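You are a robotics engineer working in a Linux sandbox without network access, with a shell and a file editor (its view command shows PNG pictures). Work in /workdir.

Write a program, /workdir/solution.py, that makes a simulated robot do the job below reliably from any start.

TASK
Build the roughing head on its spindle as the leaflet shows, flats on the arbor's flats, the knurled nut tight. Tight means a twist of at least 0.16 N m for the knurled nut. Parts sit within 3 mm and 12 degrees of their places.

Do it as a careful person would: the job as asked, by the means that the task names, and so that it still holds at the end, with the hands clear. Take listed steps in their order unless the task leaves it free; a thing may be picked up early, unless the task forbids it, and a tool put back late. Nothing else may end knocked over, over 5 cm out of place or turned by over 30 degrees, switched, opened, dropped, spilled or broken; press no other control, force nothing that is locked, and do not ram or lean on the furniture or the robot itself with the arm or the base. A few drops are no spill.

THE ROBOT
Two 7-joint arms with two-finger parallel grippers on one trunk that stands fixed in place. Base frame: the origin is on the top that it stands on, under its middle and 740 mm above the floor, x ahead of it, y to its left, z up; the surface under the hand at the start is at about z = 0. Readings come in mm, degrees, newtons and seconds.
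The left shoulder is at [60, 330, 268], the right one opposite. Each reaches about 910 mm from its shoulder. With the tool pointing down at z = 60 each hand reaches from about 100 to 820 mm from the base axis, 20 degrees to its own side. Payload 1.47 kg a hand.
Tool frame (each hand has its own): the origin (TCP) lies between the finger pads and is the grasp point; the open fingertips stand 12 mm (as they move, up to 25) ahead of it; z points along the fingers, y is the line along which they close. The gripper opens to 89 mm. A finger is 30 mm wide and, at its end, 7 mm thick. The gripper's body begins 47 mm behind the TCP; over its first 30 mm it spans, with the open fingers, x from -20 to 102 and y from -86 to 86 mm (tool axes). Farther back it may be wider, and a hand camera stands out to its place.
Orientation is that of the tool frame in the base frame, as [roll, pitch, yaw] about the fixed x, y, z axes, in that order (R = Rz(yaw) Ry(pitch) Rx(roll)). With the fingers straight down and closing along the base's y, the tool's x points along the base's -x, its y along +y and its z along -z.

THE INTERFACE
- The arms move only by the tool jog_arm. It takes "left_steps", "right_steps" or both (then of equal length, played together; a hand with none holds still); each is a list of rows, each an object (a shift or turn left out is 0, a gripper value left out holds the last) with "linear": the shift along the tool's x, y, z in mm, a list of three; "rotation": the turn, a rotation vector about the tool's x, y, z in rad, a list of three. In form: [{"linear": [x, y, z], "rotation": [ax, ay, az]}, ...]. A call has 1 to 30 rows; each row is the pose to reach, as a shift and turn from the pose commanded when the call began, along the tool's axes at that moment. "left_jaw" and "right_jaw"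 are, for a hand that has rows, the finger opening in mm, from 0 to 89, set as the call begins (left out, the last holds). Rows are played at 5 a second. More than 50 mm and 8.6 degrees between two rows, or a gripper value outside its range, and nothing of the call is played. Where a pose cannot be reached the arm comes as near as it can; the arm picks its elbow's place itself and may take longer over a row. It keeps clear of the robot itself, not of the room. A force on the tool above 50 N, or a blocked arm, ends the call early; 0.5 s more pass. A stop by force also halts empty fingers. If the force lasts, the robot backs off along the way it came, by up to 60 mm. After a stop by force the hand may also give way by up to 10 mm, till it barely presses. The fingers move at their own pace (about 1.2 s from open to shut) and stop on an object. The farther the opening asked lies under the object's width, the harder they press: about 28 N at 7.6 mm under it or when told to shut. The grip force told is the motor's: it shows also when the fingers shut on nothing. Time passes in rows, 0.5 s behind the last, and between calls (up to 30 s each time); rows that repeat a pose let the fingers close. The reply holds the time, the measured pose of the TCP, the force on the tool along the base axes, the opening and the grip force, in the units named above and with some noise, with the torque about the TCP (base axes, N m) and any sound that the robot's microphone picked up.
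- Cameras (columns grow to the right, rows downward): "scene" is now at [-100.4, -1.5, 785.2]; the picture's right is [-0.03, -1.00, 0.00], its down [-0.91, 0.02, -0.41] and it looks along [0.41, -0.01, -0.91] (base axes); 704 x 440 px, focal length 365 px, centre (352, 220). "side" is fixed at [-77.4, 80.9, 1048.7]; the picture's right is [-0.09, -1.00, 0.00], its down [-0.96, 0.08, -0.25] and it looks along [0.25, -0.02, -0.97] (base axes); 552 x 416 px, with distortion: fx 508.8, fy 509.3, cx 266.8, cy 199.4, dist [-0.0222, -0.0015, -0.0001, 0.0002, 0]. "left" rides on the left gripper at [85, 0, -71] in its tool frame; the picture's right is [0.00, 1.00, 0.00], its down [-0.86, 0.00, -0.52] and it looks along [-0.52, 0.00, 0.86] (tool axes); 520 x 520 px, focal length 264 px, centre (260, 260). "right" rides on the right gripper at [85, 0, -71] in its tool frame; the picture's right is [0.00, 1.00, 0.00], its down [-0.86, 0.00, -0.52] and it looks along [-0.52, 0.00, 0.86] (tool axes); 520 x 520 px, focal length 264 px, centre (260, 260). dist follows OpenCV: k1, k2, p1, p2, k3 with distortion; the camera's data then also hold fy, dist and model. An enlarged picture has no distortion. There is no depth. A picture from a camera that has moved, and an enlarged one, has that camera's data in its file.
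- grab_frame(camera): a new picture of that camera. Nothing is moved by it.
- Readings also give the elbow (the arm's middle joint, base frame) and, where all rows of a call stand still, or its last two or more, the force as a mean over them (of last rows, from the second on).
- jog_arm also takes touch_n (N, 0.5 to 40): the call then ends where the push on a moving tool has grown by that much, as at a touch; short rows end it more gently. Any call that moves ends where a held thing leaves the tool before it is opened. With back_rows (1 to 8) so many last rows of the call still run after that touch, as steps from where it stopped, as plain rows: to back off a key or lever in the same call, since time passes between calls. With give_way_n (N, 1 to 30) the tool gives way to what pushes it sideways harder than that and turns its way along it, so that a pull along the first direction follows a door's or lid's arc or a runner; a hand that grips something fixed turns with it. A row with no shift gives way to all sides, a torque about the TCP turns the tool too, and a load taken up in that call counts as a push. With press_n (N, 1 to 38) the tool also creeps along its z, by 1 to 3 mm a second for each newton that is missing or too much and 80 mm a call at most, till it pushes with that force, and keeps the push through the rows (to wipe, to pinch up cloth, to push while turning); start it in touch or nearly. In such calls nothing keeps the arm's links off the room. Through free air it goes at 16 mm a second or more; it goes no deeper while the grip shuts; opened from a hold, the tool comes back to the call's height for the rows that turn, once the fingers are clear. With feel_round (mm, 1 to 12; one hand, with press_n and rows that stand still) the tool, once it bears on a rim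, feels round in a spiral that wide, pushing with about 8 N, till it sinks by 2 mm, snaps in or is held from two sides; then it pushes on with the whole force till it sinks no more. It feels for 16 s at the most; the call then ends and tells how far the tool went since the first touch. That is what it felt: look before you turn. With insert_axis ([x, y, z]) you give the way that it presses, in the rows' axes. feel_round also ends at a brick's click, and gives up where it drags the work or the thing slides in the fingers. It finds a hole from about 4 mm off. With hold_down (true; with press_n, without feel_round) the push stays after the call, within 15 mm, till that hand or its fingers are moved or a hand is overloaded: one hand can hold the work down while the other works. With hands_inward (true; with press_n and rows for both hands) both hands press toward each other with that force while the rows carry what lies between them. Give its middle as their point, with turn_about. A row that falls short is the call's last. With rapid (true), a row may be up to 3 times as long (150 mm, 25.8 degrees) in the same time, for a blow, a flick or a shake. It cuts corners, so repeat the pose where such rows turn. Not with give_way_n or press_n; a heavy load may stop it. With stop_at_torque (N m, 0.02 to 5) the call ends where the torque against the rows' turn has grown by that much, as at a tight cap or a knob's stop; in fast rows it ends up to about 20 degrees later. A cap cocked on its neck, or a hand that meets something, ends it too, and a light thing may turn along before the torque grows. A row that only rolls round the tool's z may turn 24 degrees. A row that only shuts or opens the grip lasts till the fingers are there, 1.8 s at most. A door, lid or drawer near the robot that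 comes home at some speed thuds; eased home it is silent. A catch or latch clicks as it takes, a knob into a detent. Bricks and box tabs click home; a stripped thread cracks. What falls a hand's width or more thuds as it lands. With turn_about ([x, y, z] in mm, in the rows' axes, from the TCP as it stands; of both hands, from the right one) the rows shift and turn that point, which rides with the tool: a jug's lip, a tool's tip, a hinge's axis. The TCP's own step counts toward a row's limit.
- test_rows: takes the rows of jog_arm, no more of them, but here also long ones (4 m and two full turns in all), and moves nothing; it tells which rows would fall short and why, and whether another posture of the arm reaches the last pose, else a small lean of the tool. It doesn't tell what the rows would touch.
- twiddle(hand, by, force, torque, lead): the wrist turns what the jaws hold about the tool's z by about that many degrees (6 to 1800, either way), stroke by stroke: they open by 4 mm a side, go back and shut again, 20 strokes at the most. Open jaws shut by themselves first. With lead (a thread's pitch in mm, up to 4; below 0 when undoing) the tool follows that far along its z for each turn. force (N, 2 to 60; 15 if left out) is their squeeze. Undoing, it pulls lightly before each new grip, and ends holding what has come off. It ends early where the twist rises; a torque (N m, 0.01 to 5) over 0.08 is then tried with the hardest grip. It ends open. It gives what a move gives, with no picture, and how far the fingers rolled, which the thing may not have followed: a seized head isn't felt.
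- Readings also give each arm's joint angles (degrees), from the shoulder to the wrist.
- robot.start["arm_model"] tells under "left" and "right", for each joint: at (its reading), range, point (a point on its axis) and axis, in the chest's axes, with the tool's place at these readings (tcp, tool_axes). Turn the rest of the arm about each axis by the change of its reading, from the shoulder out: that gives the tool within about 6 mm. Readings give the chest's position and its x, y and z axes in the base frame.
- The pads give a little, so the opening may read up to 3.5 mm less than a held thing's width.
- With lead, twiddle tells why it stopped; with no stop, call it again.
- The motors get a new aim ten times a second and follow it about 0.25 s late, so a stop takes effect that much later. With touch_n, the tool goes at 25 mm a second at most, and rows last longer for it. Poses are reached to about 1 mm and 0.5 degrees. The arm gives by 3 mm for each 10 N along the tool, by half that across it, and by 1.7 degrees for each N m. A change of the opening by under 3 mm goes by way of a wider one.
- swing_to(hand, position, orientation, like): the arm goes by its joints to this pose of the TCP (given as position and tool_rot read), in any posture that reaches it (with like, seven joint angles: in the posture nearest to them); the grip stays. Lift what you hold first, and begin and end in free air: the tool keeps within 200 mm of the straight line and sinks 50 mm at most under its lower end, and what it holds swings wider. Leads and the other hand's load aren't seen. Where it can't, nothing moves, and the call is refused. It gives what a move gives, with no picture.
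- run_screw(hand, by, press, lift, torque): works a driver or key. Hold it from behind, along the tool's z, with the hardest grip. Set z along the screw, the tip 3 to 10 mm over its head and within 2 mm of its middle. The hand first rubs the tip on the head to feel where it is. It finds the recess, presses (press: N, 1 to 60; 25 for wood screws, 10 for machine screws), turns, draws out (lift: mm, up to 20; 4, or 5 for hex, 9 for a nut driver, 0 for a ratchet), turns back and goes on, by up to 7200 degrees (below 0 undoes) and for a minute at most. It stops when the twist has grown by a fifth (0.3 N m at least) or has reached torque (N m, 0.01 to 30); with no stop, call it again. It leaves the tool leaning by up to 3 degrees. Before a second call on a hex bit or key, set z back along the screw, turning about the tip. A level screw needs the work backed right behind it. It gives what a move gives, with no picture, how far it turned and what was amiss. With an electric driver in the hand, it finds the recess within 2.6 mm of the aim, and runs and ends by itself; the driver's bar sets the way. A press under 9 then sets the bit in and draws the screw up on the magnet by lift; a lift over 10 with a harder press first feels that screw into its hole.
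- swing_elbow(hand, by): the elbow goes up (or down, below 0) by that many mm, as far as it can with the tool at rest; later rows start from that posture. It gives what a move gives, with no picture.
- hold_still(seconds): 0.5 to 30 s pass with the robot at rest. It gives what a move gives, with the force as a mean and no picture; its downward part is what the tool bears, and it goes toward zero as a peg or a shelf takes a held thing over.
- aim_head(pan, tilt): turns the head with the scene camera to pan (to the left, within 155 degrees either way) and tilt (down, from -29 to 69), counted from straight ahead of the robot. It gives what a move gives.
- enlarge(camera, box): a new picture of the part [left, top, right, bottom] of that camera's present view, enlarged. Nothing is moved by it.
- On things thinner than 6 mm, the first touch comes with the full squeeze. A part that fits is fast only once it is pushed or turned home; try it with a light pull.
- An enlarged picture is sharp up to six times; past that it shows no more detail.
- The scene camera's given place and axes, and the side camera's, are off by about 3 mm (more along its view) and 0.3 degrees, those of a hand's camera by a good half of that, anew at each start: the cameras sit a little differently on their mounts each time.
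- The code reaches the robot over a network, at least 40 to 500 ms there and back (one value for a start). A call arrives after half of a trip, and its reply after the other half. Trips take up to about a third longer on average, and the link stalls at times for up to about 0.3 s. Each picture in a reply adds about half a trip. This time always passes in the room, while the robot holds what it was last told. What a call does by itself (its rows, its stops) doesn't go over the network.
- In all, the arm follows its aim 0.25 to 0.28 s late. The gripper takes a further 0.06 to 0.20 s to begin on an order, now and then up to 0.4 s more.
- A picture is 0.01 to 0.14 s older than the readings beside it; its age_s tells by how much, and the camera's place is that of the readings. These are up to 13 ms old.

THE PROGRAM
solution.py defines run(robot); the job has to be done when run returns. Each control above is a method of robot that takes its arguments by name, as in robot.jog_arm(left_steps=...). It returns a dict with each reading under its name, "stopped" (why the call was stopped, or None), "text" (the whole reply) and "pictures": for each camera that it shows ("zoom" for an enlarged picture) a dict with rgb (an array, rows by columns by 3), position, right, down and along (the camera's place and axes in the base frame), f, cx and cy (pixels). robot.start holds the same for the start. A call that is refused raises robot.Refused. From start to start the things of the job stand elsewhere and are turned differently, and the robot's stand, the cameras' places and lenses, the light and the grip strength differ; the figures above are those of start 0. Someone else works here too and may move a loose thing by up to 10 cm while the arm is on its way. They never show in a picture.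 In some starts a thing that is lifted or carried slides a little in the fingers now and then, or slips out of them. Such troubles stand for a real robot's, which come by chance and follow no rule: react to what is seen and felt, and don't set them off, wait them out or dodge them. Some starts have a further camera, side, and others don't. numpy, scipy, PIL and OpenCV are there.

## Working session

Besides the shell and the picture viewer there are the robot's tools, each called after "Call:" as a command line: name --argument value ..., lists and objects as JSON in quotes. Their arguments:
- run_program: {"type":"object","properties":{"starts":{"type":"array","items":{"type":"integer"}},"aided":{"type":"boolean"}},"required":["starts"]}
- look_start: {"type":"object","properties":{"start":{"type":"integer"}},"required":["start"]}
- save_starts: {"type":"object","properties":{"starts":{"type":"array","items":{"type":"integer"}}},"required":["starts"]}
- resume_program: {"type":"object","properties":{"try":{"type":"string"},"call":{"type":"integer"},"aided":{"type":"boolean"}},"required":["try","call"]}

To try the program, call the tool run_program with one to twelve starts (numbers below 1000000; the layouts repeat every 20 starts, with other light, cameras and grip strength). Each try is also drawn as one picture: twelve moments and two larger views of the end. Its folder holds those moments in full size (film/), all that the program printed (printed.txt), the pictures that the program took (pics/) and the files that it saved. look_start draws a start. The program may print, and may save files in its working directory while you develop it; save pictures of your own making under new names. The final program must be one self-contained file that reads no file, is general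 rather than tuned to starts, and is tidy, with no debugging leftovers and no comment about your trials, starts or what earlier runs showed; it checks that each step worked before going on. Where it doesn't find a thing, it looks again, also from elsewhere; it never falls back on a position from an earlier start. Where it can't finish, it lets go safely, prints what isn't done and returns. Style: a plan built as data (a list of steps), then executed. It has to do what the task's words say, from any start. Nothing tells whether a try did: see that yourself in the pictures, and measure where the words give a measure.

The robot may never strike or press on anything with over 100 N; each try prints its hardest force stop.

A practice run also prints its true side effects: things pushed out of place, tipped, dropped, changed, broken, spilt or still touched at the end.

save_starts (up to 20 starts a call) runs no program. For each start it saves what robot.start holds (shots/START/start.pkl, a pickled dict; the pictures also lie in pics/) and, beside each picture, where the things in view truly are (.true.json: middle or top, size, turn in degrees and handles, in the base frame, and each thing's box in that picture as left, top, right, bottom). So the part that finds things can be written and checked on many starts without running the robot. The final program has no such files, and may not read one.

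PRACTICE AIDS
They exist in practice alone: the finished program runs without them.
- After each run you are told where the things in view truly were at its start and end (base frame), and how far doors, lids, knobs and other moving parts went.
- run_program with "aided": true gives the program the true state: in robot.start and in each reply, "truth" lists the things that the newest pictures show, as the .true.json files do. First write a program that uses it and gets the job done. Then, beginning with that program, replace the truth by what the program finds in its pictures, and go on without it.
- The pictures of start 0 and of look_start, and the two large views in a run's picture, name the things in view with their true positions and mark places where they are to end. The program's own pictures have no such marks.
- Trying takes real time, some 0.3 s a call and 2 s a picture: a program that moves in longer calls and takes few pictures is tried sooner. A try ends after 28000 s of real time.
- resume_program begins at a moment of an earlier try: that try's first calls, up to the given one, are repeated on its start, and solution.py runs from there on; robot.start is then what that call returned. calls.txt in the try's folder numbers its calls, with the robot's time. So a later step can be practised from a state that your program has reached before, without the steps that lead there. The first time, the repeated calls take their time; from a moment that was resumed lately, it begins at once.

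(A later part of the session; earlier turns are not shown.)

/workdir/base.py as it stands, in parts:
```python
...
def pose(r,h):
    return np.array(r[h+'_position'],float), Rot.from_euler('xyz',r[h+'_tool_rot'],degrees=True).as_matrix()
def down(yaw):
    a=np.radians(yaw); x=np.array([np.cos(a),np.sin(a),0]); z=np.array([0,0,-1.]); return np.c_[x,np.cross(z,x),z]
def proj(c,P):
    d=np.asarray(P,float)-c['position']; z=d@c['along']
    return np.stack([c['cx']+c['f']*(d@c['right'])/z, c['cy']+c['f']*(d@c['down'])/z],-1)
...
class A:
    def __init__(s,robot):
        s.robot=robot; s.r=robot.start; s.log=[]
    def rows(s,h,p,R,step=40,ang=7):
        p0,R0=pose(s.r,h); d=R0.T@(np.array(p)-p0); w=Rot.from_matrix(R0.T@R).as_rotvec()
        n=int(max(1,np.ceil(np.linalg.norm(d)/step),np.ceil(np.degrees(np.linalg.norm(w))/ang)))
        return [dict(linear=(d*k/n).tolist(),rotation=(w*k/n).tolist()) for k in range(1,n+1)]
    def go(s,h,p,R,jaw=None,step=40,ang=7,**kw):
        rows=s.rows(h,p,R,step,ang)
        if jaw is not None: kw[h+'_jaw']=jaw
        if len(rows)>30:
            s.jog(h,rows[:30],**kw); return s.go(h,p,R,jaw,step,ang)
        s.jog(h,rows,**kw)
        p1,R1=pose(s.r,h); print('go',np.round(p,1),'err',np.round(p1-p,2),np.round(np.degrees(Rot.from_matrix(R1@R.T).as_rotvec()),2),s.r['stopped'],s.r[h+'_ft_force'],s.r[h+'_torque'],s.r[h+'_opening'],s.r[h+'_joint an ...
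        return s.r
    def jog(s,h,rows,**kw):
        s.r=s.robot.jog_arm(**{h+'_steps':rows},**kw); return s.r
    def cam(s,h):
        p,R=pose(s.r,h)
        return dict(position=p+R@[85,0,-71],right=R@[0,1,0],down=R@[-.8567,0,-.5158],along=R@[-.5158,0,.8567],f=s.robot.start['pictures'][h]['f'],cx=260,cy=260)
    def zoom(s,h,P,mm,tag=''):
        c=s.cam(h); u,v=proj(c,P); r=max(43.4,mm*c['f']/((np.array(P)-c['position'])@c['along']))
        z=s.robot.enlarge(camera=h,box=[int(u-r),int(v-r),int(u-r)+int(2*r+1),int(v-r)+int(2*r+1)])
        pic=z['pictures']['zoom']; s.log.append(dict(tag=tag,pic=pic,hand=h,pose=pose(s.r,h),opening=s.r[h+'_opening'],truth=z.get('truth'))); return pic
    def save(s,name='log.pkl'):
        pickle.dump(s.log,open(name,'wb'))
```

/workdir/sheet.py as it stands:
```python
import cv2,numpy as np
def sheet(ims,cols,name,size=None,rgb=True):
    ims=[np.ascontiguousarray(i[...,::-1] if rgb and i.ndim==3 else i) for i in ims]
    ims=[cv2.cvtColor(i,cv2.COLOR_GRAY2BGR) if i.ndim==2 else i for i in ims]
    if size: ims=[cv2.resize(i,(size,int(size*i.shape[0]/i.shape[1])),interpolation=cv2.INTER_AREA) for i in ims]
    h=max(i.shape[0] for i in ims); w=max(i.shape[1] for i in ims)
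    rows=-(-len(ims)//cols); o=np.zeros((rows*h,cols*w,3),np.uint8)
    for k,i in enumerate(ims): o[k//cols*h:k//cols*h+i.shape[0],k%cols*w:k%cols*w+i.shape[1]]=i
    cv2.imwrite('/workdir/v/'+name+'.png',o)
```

```bash
cd /workdir; grep -E '^(go|zero|hold|y\.|z[0-9]|rot|touch)' runs/004_start0/printed.txt | sed 's/stopped in row/ROW/; s/(right hand).*got//' | cut -c1-150 | head -52
```

```text
go [300 450 342] err [-1.7  0.2  0.1] [-0.1 -0.   0. ] None [-0.1, 0.2, -0.6] [-0.02, 0.01, 0.02] 88.9 [45.2, -62.9, -36.7, 129.9, -33.3, 104.7, -163.
go [250 -60 250] err [-0.4 -0.5 -1.4] [-0.  -0.1 -0. ] None [0.9, 1.0, -0.6] [0.04, -0.01, 0.0] 88.9 [46.4, -28.7, 7.3, 140.2, 3.7, 68.3, -128.5] 3.2
zero [249.7, -60.6, 248.9] [-180.0, 0.0, 180.0] [0.3, 0.4, -0.2] [-0.04, -0.02, -0.01] 88.9 0.2 None 4.0
zero [249.7, -60.6, 248.9] [-180.0, 0.0, 180.0] [-0.3, 0.0, -0.2] [-0.03, 0.01, -0.03] 88.9 0.1 None 4.8
zero [249.7, -60.6, 248.9] [-180.0, 0.0, 180.0] [0.3, 0.6, 0.1] [0.01, 0.01, 0.02] 88.9 0.0 None 5.6
hold [249.7, -60.6, 248.8] [-180.0, 0.0, 180.0] [-0.9, 0.3, -0.9] [0.0, -0.03, 0.02] 88.9 0.1 None 7.2
hold [249.7, -60.6, 248.9] [-180.0, 0.0, 180.0] [-0.2, 0.2, -0.2] [-0.01, 0.0, -0.01] 88.9 0.0 None 8.8
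y.2 [249.7, -60.6, 248.8] [-180.0, 0.0, 180.0] [1.4, -0.9, -0.1] [0.0, 0.01, 0.0] 88.9 0.0 None 9.6
y.2 [249.6, -59.4, 249.9] [-180.0, 0.0, 180.0] [0.1, -0.5, -1.0] [-0.01, -0.01, 0.01] 88.9 0.1 None 10.3
y.2 [249.6, -59.4, 249.8] [-180.0, 0.0, 180.0] [0.3, 0.3, 0.3] [0.02, 0.01, -0.01] 88.9 0.1 None 11.2
y.2 [249.6, -59.4, 249.8] [-180.0, 0.0, 180.0] [-0.3, -0.2, 0.1] [-0.06, -0.01, -0.01] 88.9 0.1 None 11.9
y.2 [249.6, -59.4, 249.8] [-180.0, 0.0, 180.0] [-0.2, -0.1, 0.0] [0.01, 0.01, -0.02] 88.9 0.0 None 12.7
z1 [250.0, -59.2, 248.6] [-180.0, 0.0, 180.0] [-0.2, 0.5, -0.1] [-0.03, 0.01, 0.01] 88.9 0.0 None 13.5
z1 [249.6, -59.3, 247.7] [-180.0, 0.0, 180.0] [-0.1, 0.0, -0.5] [0.0, -0.02, 0.0] 88.9 0.1 None 14.3
z1 [249.9, -59.1, 246.7] [-180.0, 0.0, 180.0] [0.3, -0.7, -0.4] [0.0, -0.02, -0.02] 88.9 0.0 None 15.1
z1 [249.9, -59.1, 246.7] [-180.0, 0.0, 180.0] [0.3, -0.3, -1.0] [0.02, 0.03, 0.02] 88.9 0.0 None 15.9
z5 [249.9, -59.2, 240.8] [-180.0, 0.0, 180.0] [0.1, -0.7, -0.4] [-0.02, 0.01, -0.03] 88.9 0.0 None 16.7
z5 [251.2, -58.9, 236.3] [-180.0, 0.0, 180.0] [0.2, 0.7, -0.1] [0.0, -0.02, 0.01] 88.9 0.0 None 17.5
z5 [249.9, -59.9, 231.0] [-180.0, 0.0, 180.0] [0.6, 0.1, 0.0] [-0.05, -0.01, -0.01] 88.9 0.0 None 18.3
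z5 [250.3, -60.1, 225.5] [-180.0, 0.0, 180.0] [0.0, -0.5, -0.2] [-0.01, 0.02, -0.01] 88.9 0.0 None 19.1
z20 [250.7, -60.3, 206.8] [-180.0, 0.0, 180.0] [-0.4, 0.1, 0.2] [-0.04, 0.03, 0.03] 88.9 0.1 None 19.9
z20 [250.4, -60.8, 227.4] [179.9, 0.1, 180.0] [1.0, 0.1, 0.1] [-0.01, -0.02, 0.02] 88.9 0.0 None 20.7
z20 [250.6, -60.2, 207.6] [-180.0, 0.0, 180.0] [0.5, -0.4, 0.6] [0.02, 0.0, 0.01] 88.9 0.1 None 21.5
z20 [250.3, -60.2, 227.0] [179.9, 0.1, 180.0] [0.1, -0.7, -0.1] [0.0, 0.01, 0.0] 88.9 0.1 None 22.3
z10x4 [250.9, -60.1, 217.5] [-180.0, 0.0, 180.0] [-0.5, -0.9, 0.0] [0.02, -0.02, -0.01] 88.9 0.0 None 23.7
z10x4 [250.9, -60.3, 207.5] [-180.0, 0.0, 180.0] [-0.2, 0.1, 0.1] [0.01, 0.0, 0.0] 88.9 0.0 None 25.1
z10x4 [250.1, -59.6, 196.2] [-180.0, 0.0, 180.0] [-0.8, -0.2, 0.8] [0.01, -0.02, -0.01] 88.9 0.1 None 26.5
rot [250.2, -59.6, 196.2] [-180.0, 0.0, 179.0] [1.1, 0.5, 1.0] [-0.05, 0.0, -0.02] 88.9 0.0 None 27.3
rot [250.2, -59.6, 196.2] [180.0, 0.0, 177.7] [0.4, -0.4, 0.3] [0.0, 0.01, -0.02] 88.9 0.1 None 28.1
rot [250.2, -59.6, 196.1] [-180.0, 0.0, 176.7] [0.0, 0.1, 0.2] [-0.01, 0.0, -0.03] 88.9 0.1 None 28.9
go [250 -60  34] err [-0.7  0.   1.4] [ 0.1  0.2 -0. ] None [0.3, 0.9, 0.0] [-0.02, -0.01, 0.0] 88.9 [45.7, -2.0, 9.4, 157.6, 1.3, 24.4, -126.1] 30.5
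touch 89 [249.8, -59.8, 12.7] [179.8, -0.1, 180.0] [-0.2, 0.2, 0.0] [-0.02, -0.01, 0.01] 88.9 0.0 ROW 30  38.5
hold [249.8, -59.8, 12.7] [179.8, -0.1, 180.0] [-0.1, -0.5, 0.2] [0.0, 0.01, 0.0] 88.9 0.1 None 39.6
go [250 -60  34] err [-0.9 -0.1  0.4] [-0.1 -0.1 -0.1] None [0.1, -0.5, -0.7] [-0.01, 0.0, 0.04] 70.0 [45.4, -1.8, 9.8, 157.7, 0.4, 24.0, -125.2] 40.9
touch 70 [250.5, -59.6, 18.6] [180.0, 0.1, 179.9] [0.2, -1.2, 0.6] [0.01, 0.02, 0.01] 70.0 0.0 ROW 22  47.2
hold [250.5, -59.6, 18.6] [180.0, 0.1, 179.9] [0.3, 0.0, 0.4] [0.02, 0.02, -0.03] 70.0 0.1 None 48.3
go [250 -60  34] err [-0.8  0.7  0.3] [-0.  -0.1 -0.1] None [0.1, 0.8, -0.6] [-0.01, -0.02, 0.02] 58.1 [45.1, -1.7, 10.1, 157.7, 0.5, 24.0, -125.1] 49
touch 58 [249.4, -60.7, 21.5] [180.0, 0.1, 179.9] [0.4, -0.4, 0.4] [-0.01, -0.02, 0.06] 58.1 0.0 ROW 19  55.4
hold [249.4, -60.7, 21.5] [180.0, 0.1, 179.9] [0.3, -0.6, 0.1] [0.03, 0.02, -0.02] 58.1 0.1 None 56.4
go [250 -60  34] err [-0.1  0.1 -0.9] [-0.  -0.1 -0.1] None [0.1, 0.8, 0.0] [-0.06, 0.0, -0.01] 43.9 [44.9, -1.4, 10.2, 157.7, 0.4, 23.7, -125.2] 57.8
touch 44 [249.8, -59.8, 23.8] [180.0, 0.1, 179.9] [0.0, 0.0, 0.4] [0.02, -0.02, 0.0] 43.9 0.1 ROW 15  62.7
hold [250.7, -59.8, 23.8] [180.0, 0.1, 179.9] [0.9, 0.1, -0.3] [0.01, 0.01, -0.01] 43.9 0.0 None 63.8
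go [250 -60  34] err [-1.1 -0.7 -0.1] [-0.  -0.1 -0.1] None [-0.7, 0.6, -0.1] [-0.02, 0.03, 0.01] 36.1 [44.8, -1.8, 10.3, 157.8, 0.6, 23.9, -125.3] 65
touch 36 [249.3, -59.1, 24.6] [180.0, 0.1, 179.9] [-0.2, 0.0, 0.3] [-0.01, 0.02, 0.0] 36.1 0.1 ROW 14  69.9
hold [249.3, -59.1, 24.6] [180.0, 0.1, 179.9] [0.6, -0.3, 0.9] [0.01, 0.0, 0.0] 36.1 0.0 None 70.9
go [250 -60  34] err [ 0.2 -0.6  0. ] [-0.   0.4  0.4] None [0.4, -0.1, -0.4] [0.04, 0.0, -0.01] 30.1 [44.5, -1.6, 10.3, 157.5, 1.6, 24.3, -127.1] 72.
touch 30 [250.3, -60.9, 25.1] [180.0, -0.4, -179.6] [-0.6, 0.0, 0.4] [0.01, 0.01, 0.03] 30.1 0.0 ROW 13  76.9
hold [250.5, -60.8, 25.1] [180.0, -0.4, -179.6] [0.4, 0.1, -0.1] [0.03, 0.0, -0.05] 30.1 0.0 None 78.0
go [250 -60  34] err [ 0.3  0.  -0.9] [-0.  -0.1 -0.1] None [0.0, -0.8, -1.1] [0.03, -0.01, 0.0] 6.1 [44.4, -1.5, 10.5, 157.7, 0.5, 23.7, -125.4] 79.3
touch 5 [249.2, -59.5, 25.1] [180.0, 0.1, 179.9] [-0.6, 0.4, -1.1] [-0.04, 0.0, -0.01] 6.1 0.1 ROW 14  84.1
hold [249.2, -59.5, 25.1] [180.0, 0.1, 179.9] [0.2, -0.1, 0.1] [-0.01, -0.03, -0.02] 6.1 0.0 None 85.2
go [250 -60 100] err [ 2.   2.4 -0.8] [-0.1  0.  -0.2] None [0.2, 0.7, -0.1] [-0.01, 0.0, -0.04] 88.7 [44.9, -13.6, 10.4, 154.7, 3.8, 38.8, -127.8] 86
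```

```bash
cd /workdir; cat > fit0.py <<'EOF'
from base import *
from sheet import *
from scipy.optimize import least_squares
from scipy.ndimage import map_coordinates
L=pickle.load(open('runs/003_start0/log.pkl','rb'))
def fix(c,q):
    M=np.c_[c['right'],c['down'],c['along']]; M2=M@Rot.from_rotvec(np.radians(q[3:6])).as_matrix()
    return dict(c,position=c['position']+M@q[:3],right=M2[:,0],down=M2[:,1],along=M2[:,2])
ar=[l['pic'] for l in L if l['tag']=='arbor']
obs={'tip':{0:(248,348),1:(260,347),2:(275,343),3:(282,353),4:(251,368),5:(265,378)},
 'collar':{0:(253,180),1:(260,178),2:(272,177),3:(281,186),4:(253,199),5:(266,208)},
 'screw++':{0:(443,215),1:(302,296),2:(143,263),3:(82,203)},
 'screw+-':{0:(69,214),4:(217,309),5:(391,288)},
 'screw-+':{1:(495,129),2:(397,264),3:(321,297)},
 'block++':{0:(391,240),2:(149,247),3:(114,196)},
 'block+-':{0:(120,240),5:(390,273),1:(72,112)},
 'block-+':{2:(392,247),1:(449,131)},
 'plate++':{0:(479,248),2:(108,294),3:(37,219),1:(298,340)},
 'plate+-':{0:(35,246),5:(427,317)},
}
names=list(obs)
def res(x):
    r=[]
    for i,n in enumerate(names):
        for v,uv in obs[n].items(): r+=list(proj(fix(ar[v],x[:6]),x[6+3*i:9+3*i])-uv)
    return np.r_[r,x[:3]/1.5,x[3:6]/.15]
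x=np.r_[np.zeros(6),np.tile([191,103,50.],len(names))]
s=least_squares(res,x,loss='soft_l1'); print(s.x[:6].round(2),np.std(s.fun))
for i,n in enumerate(names): print(n,s.x[6+3*i:9+3*i].round(1))
sheet([l['pic']['rgb'] for l in L if l['tag']=='all'][:2],2,'a')
EOF
python fit0.py; python -c "
import pickle
for i in range(20):
    s=pickle.load(open(f'shots/{i}/start.pkl','rb')); print(i,[(k,v['f'],v['rgb'].shape[:2],'dist' in v) for k,v in s['pictures'].items()][:3], s['right_tool_rot'], s['left_tool_rot'])" | head -8
```

```text
[-0.71 -0.37 -0.13  0.07 -0.19 -0.08] 1.3997186581281664
tip [189.9 100.8 132. ]
collar [189.8 100.7  68.3]
screw++ [223.8 150.    7.6]
screw+- [223.3  52.    8.8]
screw-+ [156.2 149.4   9.7]
block++ [218.5 132.9  33.7]
block+- [218.9  68.8  33.3]
block-+ [161.2 131.3  36.8]
plate++ [233.9 159.7   7. ]
plate+- [234.   41.3   5.5]
0 [('scene', 365.1, (440, 704), False), ('right', 264.2, (520, 520), False), ('left', 264.2, (520, 520), False)] [-180.0, 0.0, 180.0] [180.0, 0.0, -180.0]
1 [('scene', 347.9, (440, 704), False), ('right', 264.2, (520, 520), False), ('left', 264.2, (520, 520), False)] [180.0, 0.0, 180.0] [180.0, 0.0, 180.0]
2 [('scene', 280.4, (440, 704), False), ('right', 264.2, (520, 520), False), ('left', 264.2, (520, 520), False)] [-180.0, 0.0, -180.0] [180.0, 0.0, 180.0]
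3 [('scene', 354.9, (440, 704), False), ('right', 264.2, (520, 520), False), ('left', 264.2, (520, 520), False)] [-180.0, 0.0, 180.0] [-180.0, 0.0, -180.0]
4 [('scene', 274.2, (440, 704), False), ('right', 264.2, (520, 520), False), ('left', 264.2, (520, 520), False)] [180.0, 0.0, -180.0] [-180.0, 0.0, -180.0]
5 [('scene', 278.0, (440, 704), False), ('right', 264.2, (520, 520), False), ('left', 264.2, (520, 520), False)] [-180.0, 0.0, 180.0] [-180.0, 0.0, -180.0]
6 [('scene', 277.6, (440, 704), False), ('right', 264.2, (520, 520), False), ('left', 264.2, (520, 520), False)] [180.0, 0.0, 180.0] [-180.0, 0.0, 180.0]
7 [('scene', 326.6, (440, 704), False), ('right', 264.2, (520, 520), False), ('left', 264.2, (520, 520), False)] [-180.0, 0.0, 180.0] [-180.0, 0.0, 180.0]
```

```bash
cd /workdir; python - <<'EOF'
s=open('base.py').read()
s=s.replace("        z=s.robot.enlarge(","        r=min(r,259); u=np.clip(u,r,519-r); v=np.clip(v,r,519-r)\n        z=s.robot.enlarge(")
s=s.replace("s.robot=robot; s.r=robot.start; s.log=[]","s.robot=robot; s.r=robot.start; s.log=[]; s.cmd={h:pose(s.r,h) for h in ('left','right')}")
s=s.replace("p0,R0=pose(s.r,h); d=","p0,R0=s.cmd[h]; d=")
s=s.replace("""        s.r=s.robot.jog_arm(**{h+'_steps':rows},**kw); return s.r""","""        s.r=s.robot.jog_arm(**{h+'_steps':rows},**kw)
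        p,R=s.cmd[h]; p1=p+R@rows[-1].get('linear',[0,0,0]); R1=R@Rot.from_rotvec(rows[-1].get('rotation',[0,0,0])).as_matrix()
        pm,Rm=pose(s.r,h)
        if s.r['stopped'] or np.linalg.norm(pm-p1)>4:
            ax=p1-p
            if s.r['stopped'] and 'row\\'s line' in s.r['stopped'] and np.linalg.norm(ax)>0: ax/=np.linalg.norm(ax); p1=p+ax*(ax@(pm-p)); R1=R
            else: p1,R1=pm,Rm
        s.cmd[h]=(p1,R1); return s.r
    def show(s,h,t):
        r=s.r; print(t,r[h+'_position'],r[h+'_tool_rot'],r[h+'_ft_force'],r[h+'_torque'],r[h+'_opening'],r[h+'_gripper_force'],(r['stopped'] or '')[:60],r['time'],[l for l in r['text'].split('\\n') if not l.startswith(('time','left','right','chest','head','stopped'))])""")
s=s.replace("s.r[h+'_ft_force'],s.r[h+'_torque'],s.r[h+'_opening'],s.r[h+'_joint angles'],s.r['time'])","s.r[h+'_ft_force'],s.r[h+'_opening'],s.r[h+'_joint angles'])")
open('base.py','w').write(s)
EOF
cat base.py > solution.py; cat >> solution.py <<'EOF'
def wrap(a,p=360): return (a+p/2)%p-p/2
def run(robot):
    a=A(robot); h='right'
    S=np.array([190,100.8,0.]); SY=90
    T={t['name']:t for t in robot.start['truth']}
    a.go('left',[300,500,342],down(180))
    plan=[('back flange',44,25.3,68,50),('steel wire wheel',58,23,79,0),('brass wire wheel',58,23,92,60),('front flange',36,26,105,0),('knurled nut',30,29,116,60)]
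    for name,d,gz,seat,yaw in plan:
        P=np.array(T[name]['centre'])*[1,1,0]
        a.go(h,pose(a.r,h)[0]*[1,1,0]+[0,0,200],a.cmd[h][1],jaw=89)
        a.go(h,[260,0,200],down(60))
        if name=='front flange': yaw=60
        a.go(h,P+[0,0,200],down(yaw))
        a.zoom(h,P+[0,0,10],45,name+' far')
        a.go(h,P+[0,0,80],down(yaw),jaw=min(89,d+24))
        a.zoom(h,P+[0,0,10],d*.7,name+' near')
        a.go(h,P+[0,0,gz],down(yaw),step=20)
        a.zoom(h,P+[0,0,10],d*.7,name+' open')
        a.jog(h,[dict(linear=[0,0,0])]*6,right_jaw=d-10); a.show(h,'grip')
        a.zoom(h,P+[0,0,10],d*.7,name+' shut')
        a.go(h,P+[0,0,190],down(yaw))
        y2=yaw+wrap(SY-T[name]['yaw'],180) if d>30 else 60
        a.go(h,[260,0,190],down(yaw))
        a.go(h,S+[0,0,132+gz+8],down(y2))
        a.zoom(h,S+[0,0,132+18],d*.7,name+' held')
        a.log.append(dict(tag=name+' whole',pic=robot.grab_frame(camera=h)['pictures'][h]))
        for k in range(3):
            dz=(pose(a.r,h)[0][2]-(seat+gz-2)) if d>30 else 22
            a.jog(h,[dict(linear=[0,0,dz*k/30]) for k in range(1,31)],touch_n=8); a.show(h,'down')
            a.zoom(h,pose(a.r,h)[0]-[0,0,gz-10],d*.7,name+' down')
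            if pose(a.r,h)[0][2]<seat+gz+1.5 or d==30: break
        if d==30:
            for k in range(3):
                a.r=robot.twiddle(hand=h,by=1800,force=15,torque=0.25,lead=1.25); a.show(h,'twiddle'); print(a.r['stopped']); a.cmd[h]=pose(a.r,h)
                a.zoom(h,S+[0,0,130],25,name+' tw')
                if a.r['stopped']: break
        a.jog(h,[dict(linear=[0,0,0])]*4,right_jaw=min(89,d+24)); a.show(h,'open')
        a.go(h,S+[0,0,200],a.cmd[h][1])
        a.zoom(h,S+[0,0,110],40,name+' done')
        print([t for t in a.r['truth'] if t['name']==name])
        a.save()
EOF
```

```text
(no output)
```

Call:
run_program --starts '[0]' --aided true

```text
start 0: the program ran to its end; ended at 159 s after 107 calls; force stops 0; side effects: none; picture: runs/005_start0/film.png
truly, at the start (base frame, mm): back flange middle [139.0, 224.0, 6.0], turned -109.0 degrees; steel wire wheel middle [299.0, 47.0, 7.0], turned -162.0 degrees; brass wire wheel middle [275.0, 293.0, 7.0], turned -64.0 degrees; front flange middle [51.0, -160.0, 6.0], turned 101.0 degrees; knurled nut middle [166.0, -123.0, 8.0], turned 132.0 degrees; leaflet middle [497.0, 119.0, 133.0], turned -91.0 degrees
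truly, at the end (base frame, mm): back flange middle [139.0, 224.0, 6.0], turned -109.0 degrees; steel wire wheel middle [190.0, 100.0, 77.0], turned -91.0 degrees; brass wire wheel middle [279.0, 289.0, 7.0], turned -59.0 degrees; front flange middle [52.0, -160.0, 6.0], turned 101.0 degrees; knurled nut middle [190.0, 100.0, 134.0], turned -32.0 degrees; leaflet middle [497.0, 119.0, 133.0], turned -91.0 degrees
-0.5, 0.5, -0.7] 25.6 [175.5, -68.1, -77.9, 121.5, -64.9, 88.6, 70.0]
down [190.2, 101.0, 130.8] [-180.0, 0.3, 49.0] [-0.5, 0.1, 0.1] [0.0, 0.02, -0.03] 25.6 0.2  114.6 []
open [190.2, 101.0, 130.9] [-180.0, 0.3, 49.0] [0.5, -0.2, -0.4] [0.01, 0.02, 0.01] 59.7 0.1  116.7 []
go [190.  100.8 200. ] err [-0.6  1.  -1.2] [-0.23  0.2  -0.  ] None [-0.2, -0.5, -0.9] 59.7 [175.0, -63.4, -75.3, 118.5, -59.6, 89.3, 67.8]
[{'name': 'front flange', 'centre': [52.0, -160.0, 6.0], 'size': [36.0, 36.0, 11.0], 'yaw': 101.0, 'tilt': 0, 'foot_top_z': [0.0, 11.0]}]
go [189.4 101.8 200. ] err [ 0.1  0.1 -1.6] [-0.23  0.2  -0.  ] None [0.0, -0.4, 0.1] 88.9 [175.1, -63.3, -75.4, 118.4, -59.5, 89.3, 67.7]
go [260   0 200] err [ 1.8 -1.4 -1. ] [-0.26  0.15  0.1 ] None [-0.2, 1.5, -0.3] 88.9 [152.3, -72.7, -66.3, 130.5, -61.3, 95.9, 47.9]
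go [ 166. -123.  200.] err [ 0.6  0.1 -1.2] [ 0.04 -0.14 -0.  ] None [-1.0, 0.2, 0.1] 88.9 [133.8, -84.7, -47.9, 155.6, -48.9, 101.1, 55.6]
go [ 166. -123.   80.] err [ 0.1 -1.6  0.4] [-0.4   0.11  0.  ] None [0.3, 0.5, -1.1] 53.7 [126.8, -87.1, -72.5, 167.4, -72.0, 91.2, 54.8]
go [ 166. -123.   29.] err [-0.2 -2.1 -1.1] [-0.26  0.15 -0.  ] None [1.0, 0.4, 0.5] 53.7 [125.9, -84.9, -87.1, 169.2, -86.0, 85.7, 55.1]
grip [165.8, -125.1, 28.0] [180.0, 0.2, 60.0] [0.7, -0.1, 0.2] [-0.01, -0.03, 0.03] 27.5 26.8  127.6 []
go [ 166. -123.  190.] err [0.8 0.  0. ] [-0.22  0.01  0.  ] None [0.2, 0.1, -1.0] 27.5 [133.4, -85.0, -49.4, 156.6, -50.1, 100.4, 55.5]
go [260   0 190] err [ 2.2  1.4 -0.8] [-0.31  0.06  0.  ] None [-0.2, -0.1, -0.2] 27.5 [152.7, -72.8, -67.8, 130.9, -62.3, 94.8, 48.1]
go [190.  100.8 169. ] err [-0.2  1.3 -0.7] [-0.31  0.06 -0.1 ] None [0.2, -1.3, 1.7] 27.5 [175.6, -66.7, -77.9, 120.7, -63.8, 88.1, 58.4]
down [189.7, 101.2, 168.0] [179.9, 0.3, 60.0] [0.2, -0.2, 1.5] [-0.02, -0.02, -0.01] 27.5 27.8 stopped in row 7 (right hand): the force on the tool changed 134.5 []
twiddle [188.6, 101.6, 166.5] [-179.9, 0.5, 79.3] [0.4, -0.1, 0.3] [0.02, 0.0, -0.02] 0.3 14.7 the grip shut on nothing 155.8 ['fingers rolled: 180.0', 'strokes: 2']
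the grip shut on nothing
open [188.7, 101.0, 166.0] [-179.9, 0.4, 79.4] [-0.2, -0.8, 0.6] [-0.01, 0.0, 0.0] 53.7 0.0  158.2 []
go [190.  100.8 200. ] err [ 0.  -0.2 -0.1] [ 0.29 -0.06  0.1 ] None [-0.4, -0.1, -0.3] 53.7 [167.8, -39.4, -81.2, 121.0, -41.1, 71.8, 25.1]
[{'name': 'knurled nut', 'centre': [190.0, 100.0, 134.0], 'size': [30.0, 30.0, 16.0], 'yaw': -32.0, 'tilt': 0, 'foot_top_z': [126.0, 142.0]}]
```

```bash
cd /workdir; cut -c1-210 runs/005_start0/printed.txt | head -64; python -c "
from sheet import *
import pickle,glob
L=pickle.load(open('runs/005_start0/log.pkl','rb'))
print([l['tag'] for l in L])
sheet([l['pic']['rgb'] for l in L if l['tag'].startswith(('steel','knurled'))],5,'a',300)
"
```

```text
go [300 500 342] err [-2.4 -0.5 -1. ] [-0.1 -0.1 -0. ] None [-0.1, 0.2, -0.6] 88.9 [51.1, -69.1, -41.2, 125.7, -41.2, 111.2, -164.0]
go [317.9 -39.5 200. ] err [-0.2 -1.4  1.3] [0. 0. 0.] None [0.8, 0.1, 0.0] 88.9 [43.7, -14.0, 4.3, 136.2, 1.2, 57.9, -132.7]
go [260   0 200] err [0.3 0.9 0.9] [-0.12  0.19 -0.  ] None [-1.1, -0.4, -0.3] 88.9 [33.5, -15.3, 23.9, 136.0, 7.3, 58.4, -7.2]
go [139. 224. 200.] err [  6.9 -14.7   0.5] [-0.2  -0.09  0.7 ] None [-0.7, 0.0, -0.1] 88.9 [48.5, 19.4, 37.1, 101.0, -13.0, 64.1, 39.1]
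go [139. 224.  80.] err [  4.3 -10.4  78.7] [0.06 0.08 0.6 ] None [0.2, 0.1, -1.0] 67.9 [49.7, 22.8, 36.0, 103.9, -15.4, 58.3, 41.1]
go [139.  224.   25.3] err [  4.4 -10.  130. ] [0.14 0.01 0.6 ] None [0.3, -0.2, -0.1] 67.9 [49.8, 23.1, 35.8, 104.1, -15.7, 57.8, 41.2]
grip [143.4, 214.0, 155.4] [-179.9, -0.1, 50.6] [-0.7, -0.3, -0.2] [-0.01, -0.01, 0.01] 33.9 0.0  14.6 []
go [139. 224. 190.] err [0.1 0.5 2.6] [-0.15  0.13 -0.2 ] None [-0.1, 0.0, 0.3] 33.9 [51.0, 22.7, 36.3, 98.0, -14.6, 64.2, 41.8]
go [260   0 190] err [-2.7  0.3  0.6] [-0.01  0.14 -0.2 ] None [-0.5, -0.1, 0.9] 33.9 [31.9, -15.2, 25.9, 137.6, 8.1, 56.5, 2.8]
go [190.  100.8 165.3] err [-0.8 -0.2  0.3] [-0.24  0.2  -0.3 ] None [0.2, -0.1, 0.0] 33.9 [38.0, 0.9, 35.3, 126.8, -0.5, 52.8, 5.0]
down [190.4, 100.6, 92.7] [-179.9, 0.3, 68.7] [0.3, -0.7, -0.4] [0.0, -0.02, -0.02] 33.9 0.0  26.7 []
open [189.0, 100.4, 92.5] [-179.9, 0.3, 68.7] [0.1, 0.5, 0.1] [0.01, -0.03, 0.01] 67.9 0.2  29.6 []
go [190.  100.8 200. ] err [-2.9 -0.3  0.5] [ 0.09 -0.04 -0.4 ] None [-0.1, -0.1, -0.8] 67.9 [37.5, -2.8, 35.5, 124.3, 1.9, 57.9, 3.4]
[{'name': 'back flange', 'centre': [139.0, 224.0, 6.0], 'size': [44.0, 44.0, 11.0], 'yaw': -109.0, 'tilt': 0, 'foot_top_z': [0.0, 11.0]}]
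go [187.1 100.5 200. ] err [-1.4  0.1  0.7] [ 0.   0.  -0.4] None [-0.1, -0.5, -0.7] 89.0 [37.6, -2.8, 35.6, 124.2, 2.0, 58.0, 3.5]
go [260   0 200] err [-0.8 -0.2  2.1] [-0.14 -0.04 -0.3 ] None [0.0, -0.1, 0.0] 89.0 [31.8, -16.0, 25.5, 136.3, 7.9, 58.5, -7.4]
go [299.  47. 200.] err [-1.   0.2  2.1] [-0.2  0.1 -0.2] None [0.2, -0.1, 0.9] 89.0 [24.9, -3.2, 32.5, 124.3, 1.9, 58.6, 56.5]
go [299.  47.  80.] err [-1.3 -0.1 -0.5] [-0.2  0.1 -0.1] None [-0.1, 0.3, 0.7] 82.2 [26.4, 10.8, 31.4, 132.7, -9.1, 38.7, 64.5]
go [299.  47.  23.] err [-1.1  0.1 -0.1] [-0.2  0.2 -0.1] None [0.0, -0.2, -0.2] 82.2 [29.6, 19.6, 27.0, 133.2, -17.4, 30.6, 70.5]
grip [298.1, 46.9, 23.2] [179.8, 0.1, -0.1] [-0.3, 0.9, -0.4] [0.0, 0.01, -0.02] 57.7 24.7  42.0 []
go [299.  47. 190.] err [-1.2 -0.7 -0.6] [-0.3  0.2 -0.1] None [-0.4, -0.1, -2.2] 57.7 [24.7, -2.2, 32.8, 125.6, 1.4, 56.7, 56.7]
go [260   0 190] err [-0.6 -0.9  2.2] [-0.1  0.1 -0.2] None [-0.1, -0.2, -1.2] 57.7 [26.3, -16.0, 30.9, 137.3, 9.7, 57.0, 51.0]
go [190.  100.8 163. ] err [-1.7  1.1  1.9] [-0.19  0.06 -0.4 ] None [-1.2, 0.0, -1.3] 57.7 [36.7, 1.1, 36.9, 126.8, -0.8, 52.5, 2.4]
down [190.0, 102.0, 139.9] [180.0, 0.2, 71.5] [-0.2, -1.1, 1.0] [-0.04, 0.0, -0.02] 57.7 25.5 stopped in row 14 (right hand): the force on the tool change 51.3 []
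down [190.0, 101.3, 139.3] [180.0, 0.3, 71.5] [0.2, -0.8, -0.1] [-0.01, -0.01, 0.01] 57.7 25.6 stopped in row 5 (right hand): the force on the tool changed 53.1 []
down [189.5, 100.0, 99.7] [180.0, 0.3, 71.5] [0.8, -3.3, 0.9] [-0.01, -0.05, 0.0] 57.7 25.3  59.8 []
open [189.4, 101.1, 99.4] [180.0, 0.2, 71.7] [0.1, 0.2, 0.1] [0.02, 0.01, 0.01] 81.9 0.0  61.8 []
go [190.  100.8 200. ] err [-1.3  0.1  1.3] [-0.1   0.03 -0.3 ] None [0.2, 0.0, -1.0] 81.9 [36.1, -2.5, 36.9, 123.8, 1.8, 58.4, 0.2]
[{'name': 'steel wire wheel', 'centre': [190.0, 100.0, 77.0], 'size': [58.0, 58.0, 13.0], 'yaw': -91.0, 'tilt': 0, 'foot_top_z': [70.0, 83.0]}]
go [188.7 100.9 200. ] err [-0.8  0.2  1.3] [-0.19  0.06 -0.3 ] None [-0.4, 0.3, 0.8] 88.7 [36.1, -2.5, 36.9, 123.7, 1.8, 58.4, 0.4]
go [260   0 200] err [-1.9 -0.9  1.7] [ 0.31 -0.06 -0.1 ] None [0.6, -1.1, -0.3] 88.7 [30.5, -16.7, 26.8, 136.8, 8.9, 58.2, -8.3]
go [275. 293. 200.] err [-1.6  0.3 -0.6] [-0.09  0.05 -0.1 ] None [0.4, 0.3, -0.2] 88.7 [54.0, 44.3, 29.8, 62.4, -20.7, 78.2, 20.9]
go [275. 293.  80.] err [0.8 1.2 1. ] [ 0.09 -0.05 -0.1 ] None [0.1, 0.8, -0.6] 82.1 [53.2, 49.9, 27.3, 72.8, -23.2, 62.6, 22.8]
go [275. 293.  23.] err [0.  0.8 0.8] [ 0.09 -0.05 -0.1 ] None [0.3, -0.6, 0.6] 82.1 [54.0, 54.5, 25.5, 74.2, -24.8, 56.7, 23.7]
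grip [275.0, 293.6, 22.9] [-179.9, -0.1, 59.9] [0.1, 0.9, 0.5] [-0.01, 0.01, 0.01] 57.9 25.2  74.8 []
go [275. 293. 190.] err [-0.7  1.1  3.6] [ 0.31 -0.06 -0.1 ] stopped in row 5 (right hand): the held thing left the tool; the commanded pose is now the measured one [0.8, -0.5, -0.5] 47.9 [54.6, 44.0, 28.2, 63.
go [260   0 190] err [3.4 0.9 0.9] [ 0.53 -0.08 -0.1 ] None [-0.9, 0.8, 0.0] 47.9 [29.8, -15.1, 27.2, 137.4, 8.5, 55.9, -8.4]
go [190.  100.8 163. ] err [-0.2  0.2 -1.3] [-0.11  0.17 -0.1 ] None [-0.5, 0.4, -0.5] 47.9 [32.5, 1.3, 40.9, 127.3, -0.9, 51.8, 40.0]
down [190.2, 100.6, 113.8] [-179.9, 0.2, 34.1] [-1.3, -1.3, -0.3] [-0.03, 0.02, 0.0] 47.9 0.1  87.3 []
open [190.4, 101.0, 113.9] [-179.9, 0.2, 34.0] [0.8, 0.0, 0.2] [0.01, -0.01, 0.01] 82.0 0.1  89.5 []
go [190.  100.8 200. ] err [-1.1  0.5 -0.7] [ 0.03  0.14 -0.  ] None [-0.4, 0.4, -0.2] 82.0 [32.3, -2.4, 40.6, 124.0, 2.1, 57.9, 37.7]
[{'name': 'brass wire wheel', 'centre': [279.0, 289.0, 7.0], 'size': [58.0, 58.0, 13.0], 'yaw': -59.0, 'tilt': 0, 'foot_top_z': [0.0, 13.0]}]
go [188.9 101.3 200. ] err [-0.9  0.3  0.4] [-0.03  0.22 -0.  ] None [-0.1, -0.4, 0.3] 88.8 [32.3, -2.5, 40.6, 123.8, 2.1, 58.2, 37.7]
go [260   0 200] err [-2.6 -1.8  0.3] [ 0.05  0.09 -0.  ] None [-0.3, 0.4, 0.2] 88.8 [30.2, -16.6, 27.1, 136.9, 8.9, 58.3, -8.4]
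go [  51. -160.  200.] err [-0.7 -1.1 -1.6] [ 0.26 -0.15 -0.  ] None [-0.1, 0.3, -1.0] 88.8 [57.3, -78.2, 26.3, 166.7, 25.7, 89.8, 3.2]
go [  51. -160.   80.] err [ 1.1  1.6 -1.4] [-0.21  0.24 -0.2 ] None [0.1, 0.0, 0.5] 60.1 [129.4, -79.6, -57.1, 180.8, -56.9, 79.2, 70.2]
go [  51. -160.   26.] err [-0.6  3.2  9.4] [-0.05 -0.09 -0.1 ] None [0.1, 0.3, 0.3] 60.1 [137.0, -111.7, -92.2, 181.3, -91.7, 111.8, 78.6]
grip [50.4, -157.2, 35.8] [179.7, 0.2, 59.9] [-0.6, 0.6, 2.6] [0.03, -0.03, 0.02] 25.6 0.1  102.5 []
go [  51. -160.  190.] err [ 2.4 -0.1 -0.5] [-0.1  -0.17 -0.1 ] None [0.0, -0.4, -0.3] 25.6 [152.0, -92.3, -38.7, 165.2, -40.0, 104.0, 82.6]
go [260   0 190] err [ 0.1  0.6 -2.7] [-0.5  -0.06 -0.1 ] None [0.1, -0.4, -0.1] 25.6 [159.1, -86.4, -64.1, 130.2, -69.8, 107.5, 53.3]
go [190.  100.8 166. ] err [-1.2 -1.4 -3. ] [-0.43  0.11 -0.1 ] None [-0.5, 0.5, -0.7] 25.6 [175.5, -68.1, -77.9, 121.5, -64.9, 88.6, 70.0]
down [190.2, 101.0, 130.8] [-180.0, 0.3, 49.0] [-0.5, 0.1, 0.1] [0.0, 0.02, -0.03] 25.6 0.2  114.6 []
open [190.2, 101.0, 130.9] [-180.0, 0.3, 49.0] [0.5, -0.2, -0.4] [0.01, 0.02, 0.01] 59.7 0.1  116.7 []
go [190.  100.8 200. ] err [-0.6  1.  -1.2] [-0.23  0.2  -0.  ] None [-0.2, -0.5, -0.9] 59.7 [175.0, -63.4, -75.3, 118.5, -59.6, 89.3, 67.8]
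[{'name': 'front flange', 'centre': [52.0, -160.0, 6.0], 'size': [36.0, 36.0, 11.0], 'yaw': 101.0, 'tilt': 0, 'foot_top_z': [0.0, 11.0]}]
go [189.4 101.8 200. ] err [ 0.1  0.1 -1.6] [-0.23  0.2  -0.  ] None [0.0, -0.4, 0.1] 88.9 [175.1, -63.3, -75.4, 118.4, -59.5, 89.3, 67.7]
go [260   0 200] err [ 1.8 -1.4 -1. ] [-0.26  0.15  0.1 ] None [-0.2, 1.5, -0.3] 88.9 [152.3, -72.7, -66.3, 130.5, -61.3, 95.9, 47.9]
go [ 166. -123.  200.] err [ 0.6  0.1 -1.2] [ 0.04 -0.14 -0.  ] None [-1.0, 0.2, 0.1] 88.9 [133.8, -84.7, -47.9, 155.6, -48.9, 101.1, 55.6]
go [ 166. -123.   80.] err [ 0.1 -1.6  0.4] [-0.4   0.11  0.  ] None [0.3, 0.5, -1.1] 53.7 [126.8, -87.1, -72.5, 167.4, -72.0, 91.2, 54.8]
go [ 166. -123.   29.] err [-0.2 -2.1 -1.1] [-0.26  0.15 -0.  ] None [1.0, 0.4, 0.5] 53.7 [125.9, -84.9, -87.1, 169.2, -86.0, 85.7, 55.1]
grip [165.8, -125.1, 28.0] [180.0, 0.2, 60.0] [0.7, -0.1, 0.2] [-0.01, -0.03, 0.03] 27.5 26.8  127.6 []
go [ 166. -123.  190.] err [0.8 0.  0. ] [-0.22  0.01  0.  ] None [0.2, 0.1, -1.0] 27.5 [133.4, -85.0, -49.4, 156.6, -50.1, 100.4, 55.5]
go [260   0 190] err [ 2.2  1.4 -0.8] [-0.31  0.06  0.  ] None [-0.2, -0.1, -0.2] 27.5 [152.7, -72.8, -67.8, 130.9, -62.3, 94.8, 48.1]
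go [190.  100.8 169. ] err [-0.2  1.3 -0.7] [-0.31  0.06 -0.1 ] None [0.2, -1.3, 1.7] 27.5 [175.6, -66.7, -77.9, 120.7, -63.8, 88.1, 58.4]
['back flange far', 'back flange near', 'back flange open', 'back flange shut', 'back flange held', 'back flange whole', 'back flange down', 'back flange done', 'steel wire wheel far', 'steel wire wheel near', 'steel wire wheel open', 'steel wire wheel shut', 'steel wire wheel held', 'steel wire wheel whole', 'steel wire wheel down', 'steel wire wheel down', 'steel wire wheel down', 'steel wire wheel done', 'brass wire wheel far', 'brass wire wheel near', 'brass wire wheel open', 'brass wire wheel shut', 'brass wire wheel held', 'brass wire wheel whole', 'brass wire wheel down', 'brass wire wheel done', 'front flange far', 'front flange near', 'front flange open', 'front flange shut', 'front flange held', 'front flange whole', 'front flange down', 'front flange done', 'knurled nut far', 'knurled nut near', 'knurled nut open', 'knurled nut shut', 'knurled nut held', 'knurled nut whole', 'knurled nut down', 'knurled nut tw', 'knurled nut done']
```

View /workdir/v/a.png

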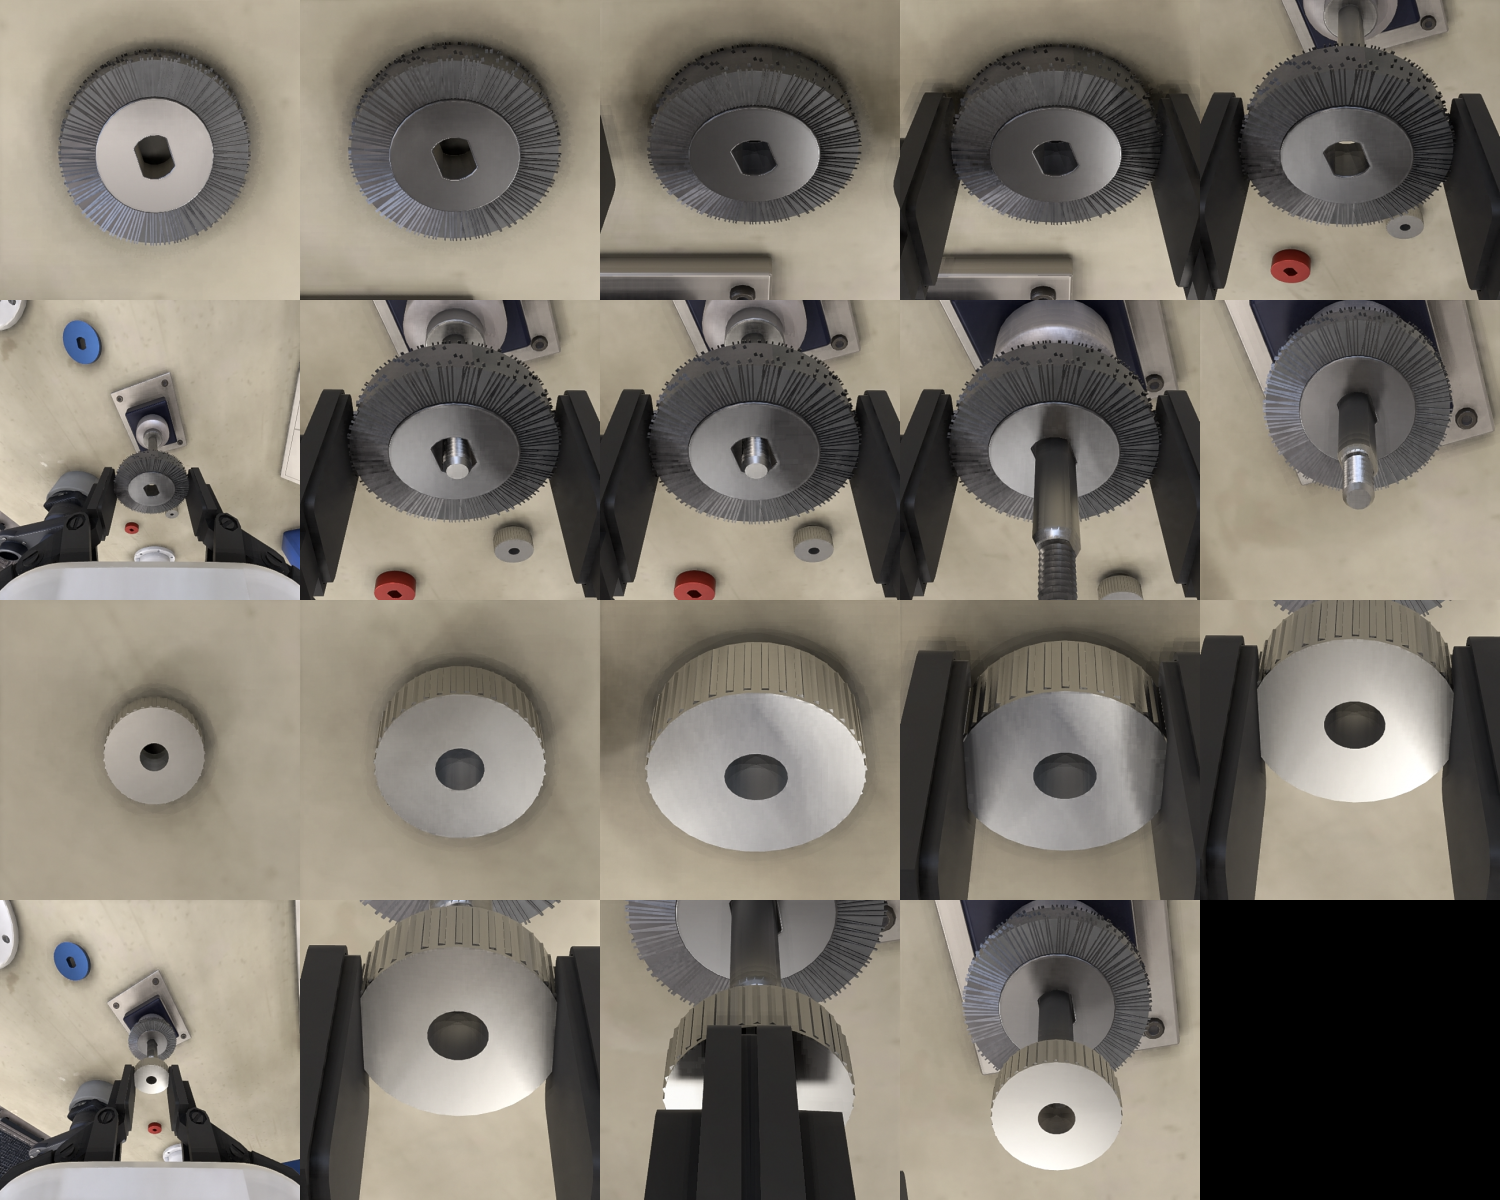

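```bash
cd /workdir; cat > dev.py <<'EOF'
from base import *
from sheet import *
import json,glob
def shot(i):
    s=pickle.load(open(f'shots/{i}/start.pkl','rb')); T={}
    for f in glob.glob(f'shots/{i}/pics/*.true.json'):
        for t in json.load(open(f))['things']: T[t['name']]=t
    return s,T
def ortho(c,z=0,x=(900,-300),y=(800,-800),mm=4):
    X,Y=np.meshgrid(np.arange(x[0],x[1],-mm),np.arange(y[0],y[1],-mm),indexing='ij')
    uv=proj(c,np.stack([X,Y,X*0+z],-1)).astype(np.float32)
    return cv2.remap(c['rgb'],uv[...,0],uv[...,1],cv2.INTER_LINEAR)
EOF
python -c "
from dev import *
ims=[]
for i in (0,2,6,10,14,15,16,18,19):
    s,T=shot(i); o=ortho(s['pictures']['scene'],mm=3.2).copy()
    for g in range(-800,901,200):
        cv2.line(o,(int((800-g)/3.2),0),(int((800-g)/3.2),999),(255,0,0) if g==0 else (0,200,200),1); cv2.line(o,(0,int((900-g)/3.2)),(999,int((900-g)/3.2)),(255,0,0) if g==0 else (0,200,200),1)
    cv2.putText(o,str(i),(5,25),0,1,(255,255,0),2); ims.append(o)
sheet(ims,3,'a')
"
```

```text
(no output)
```

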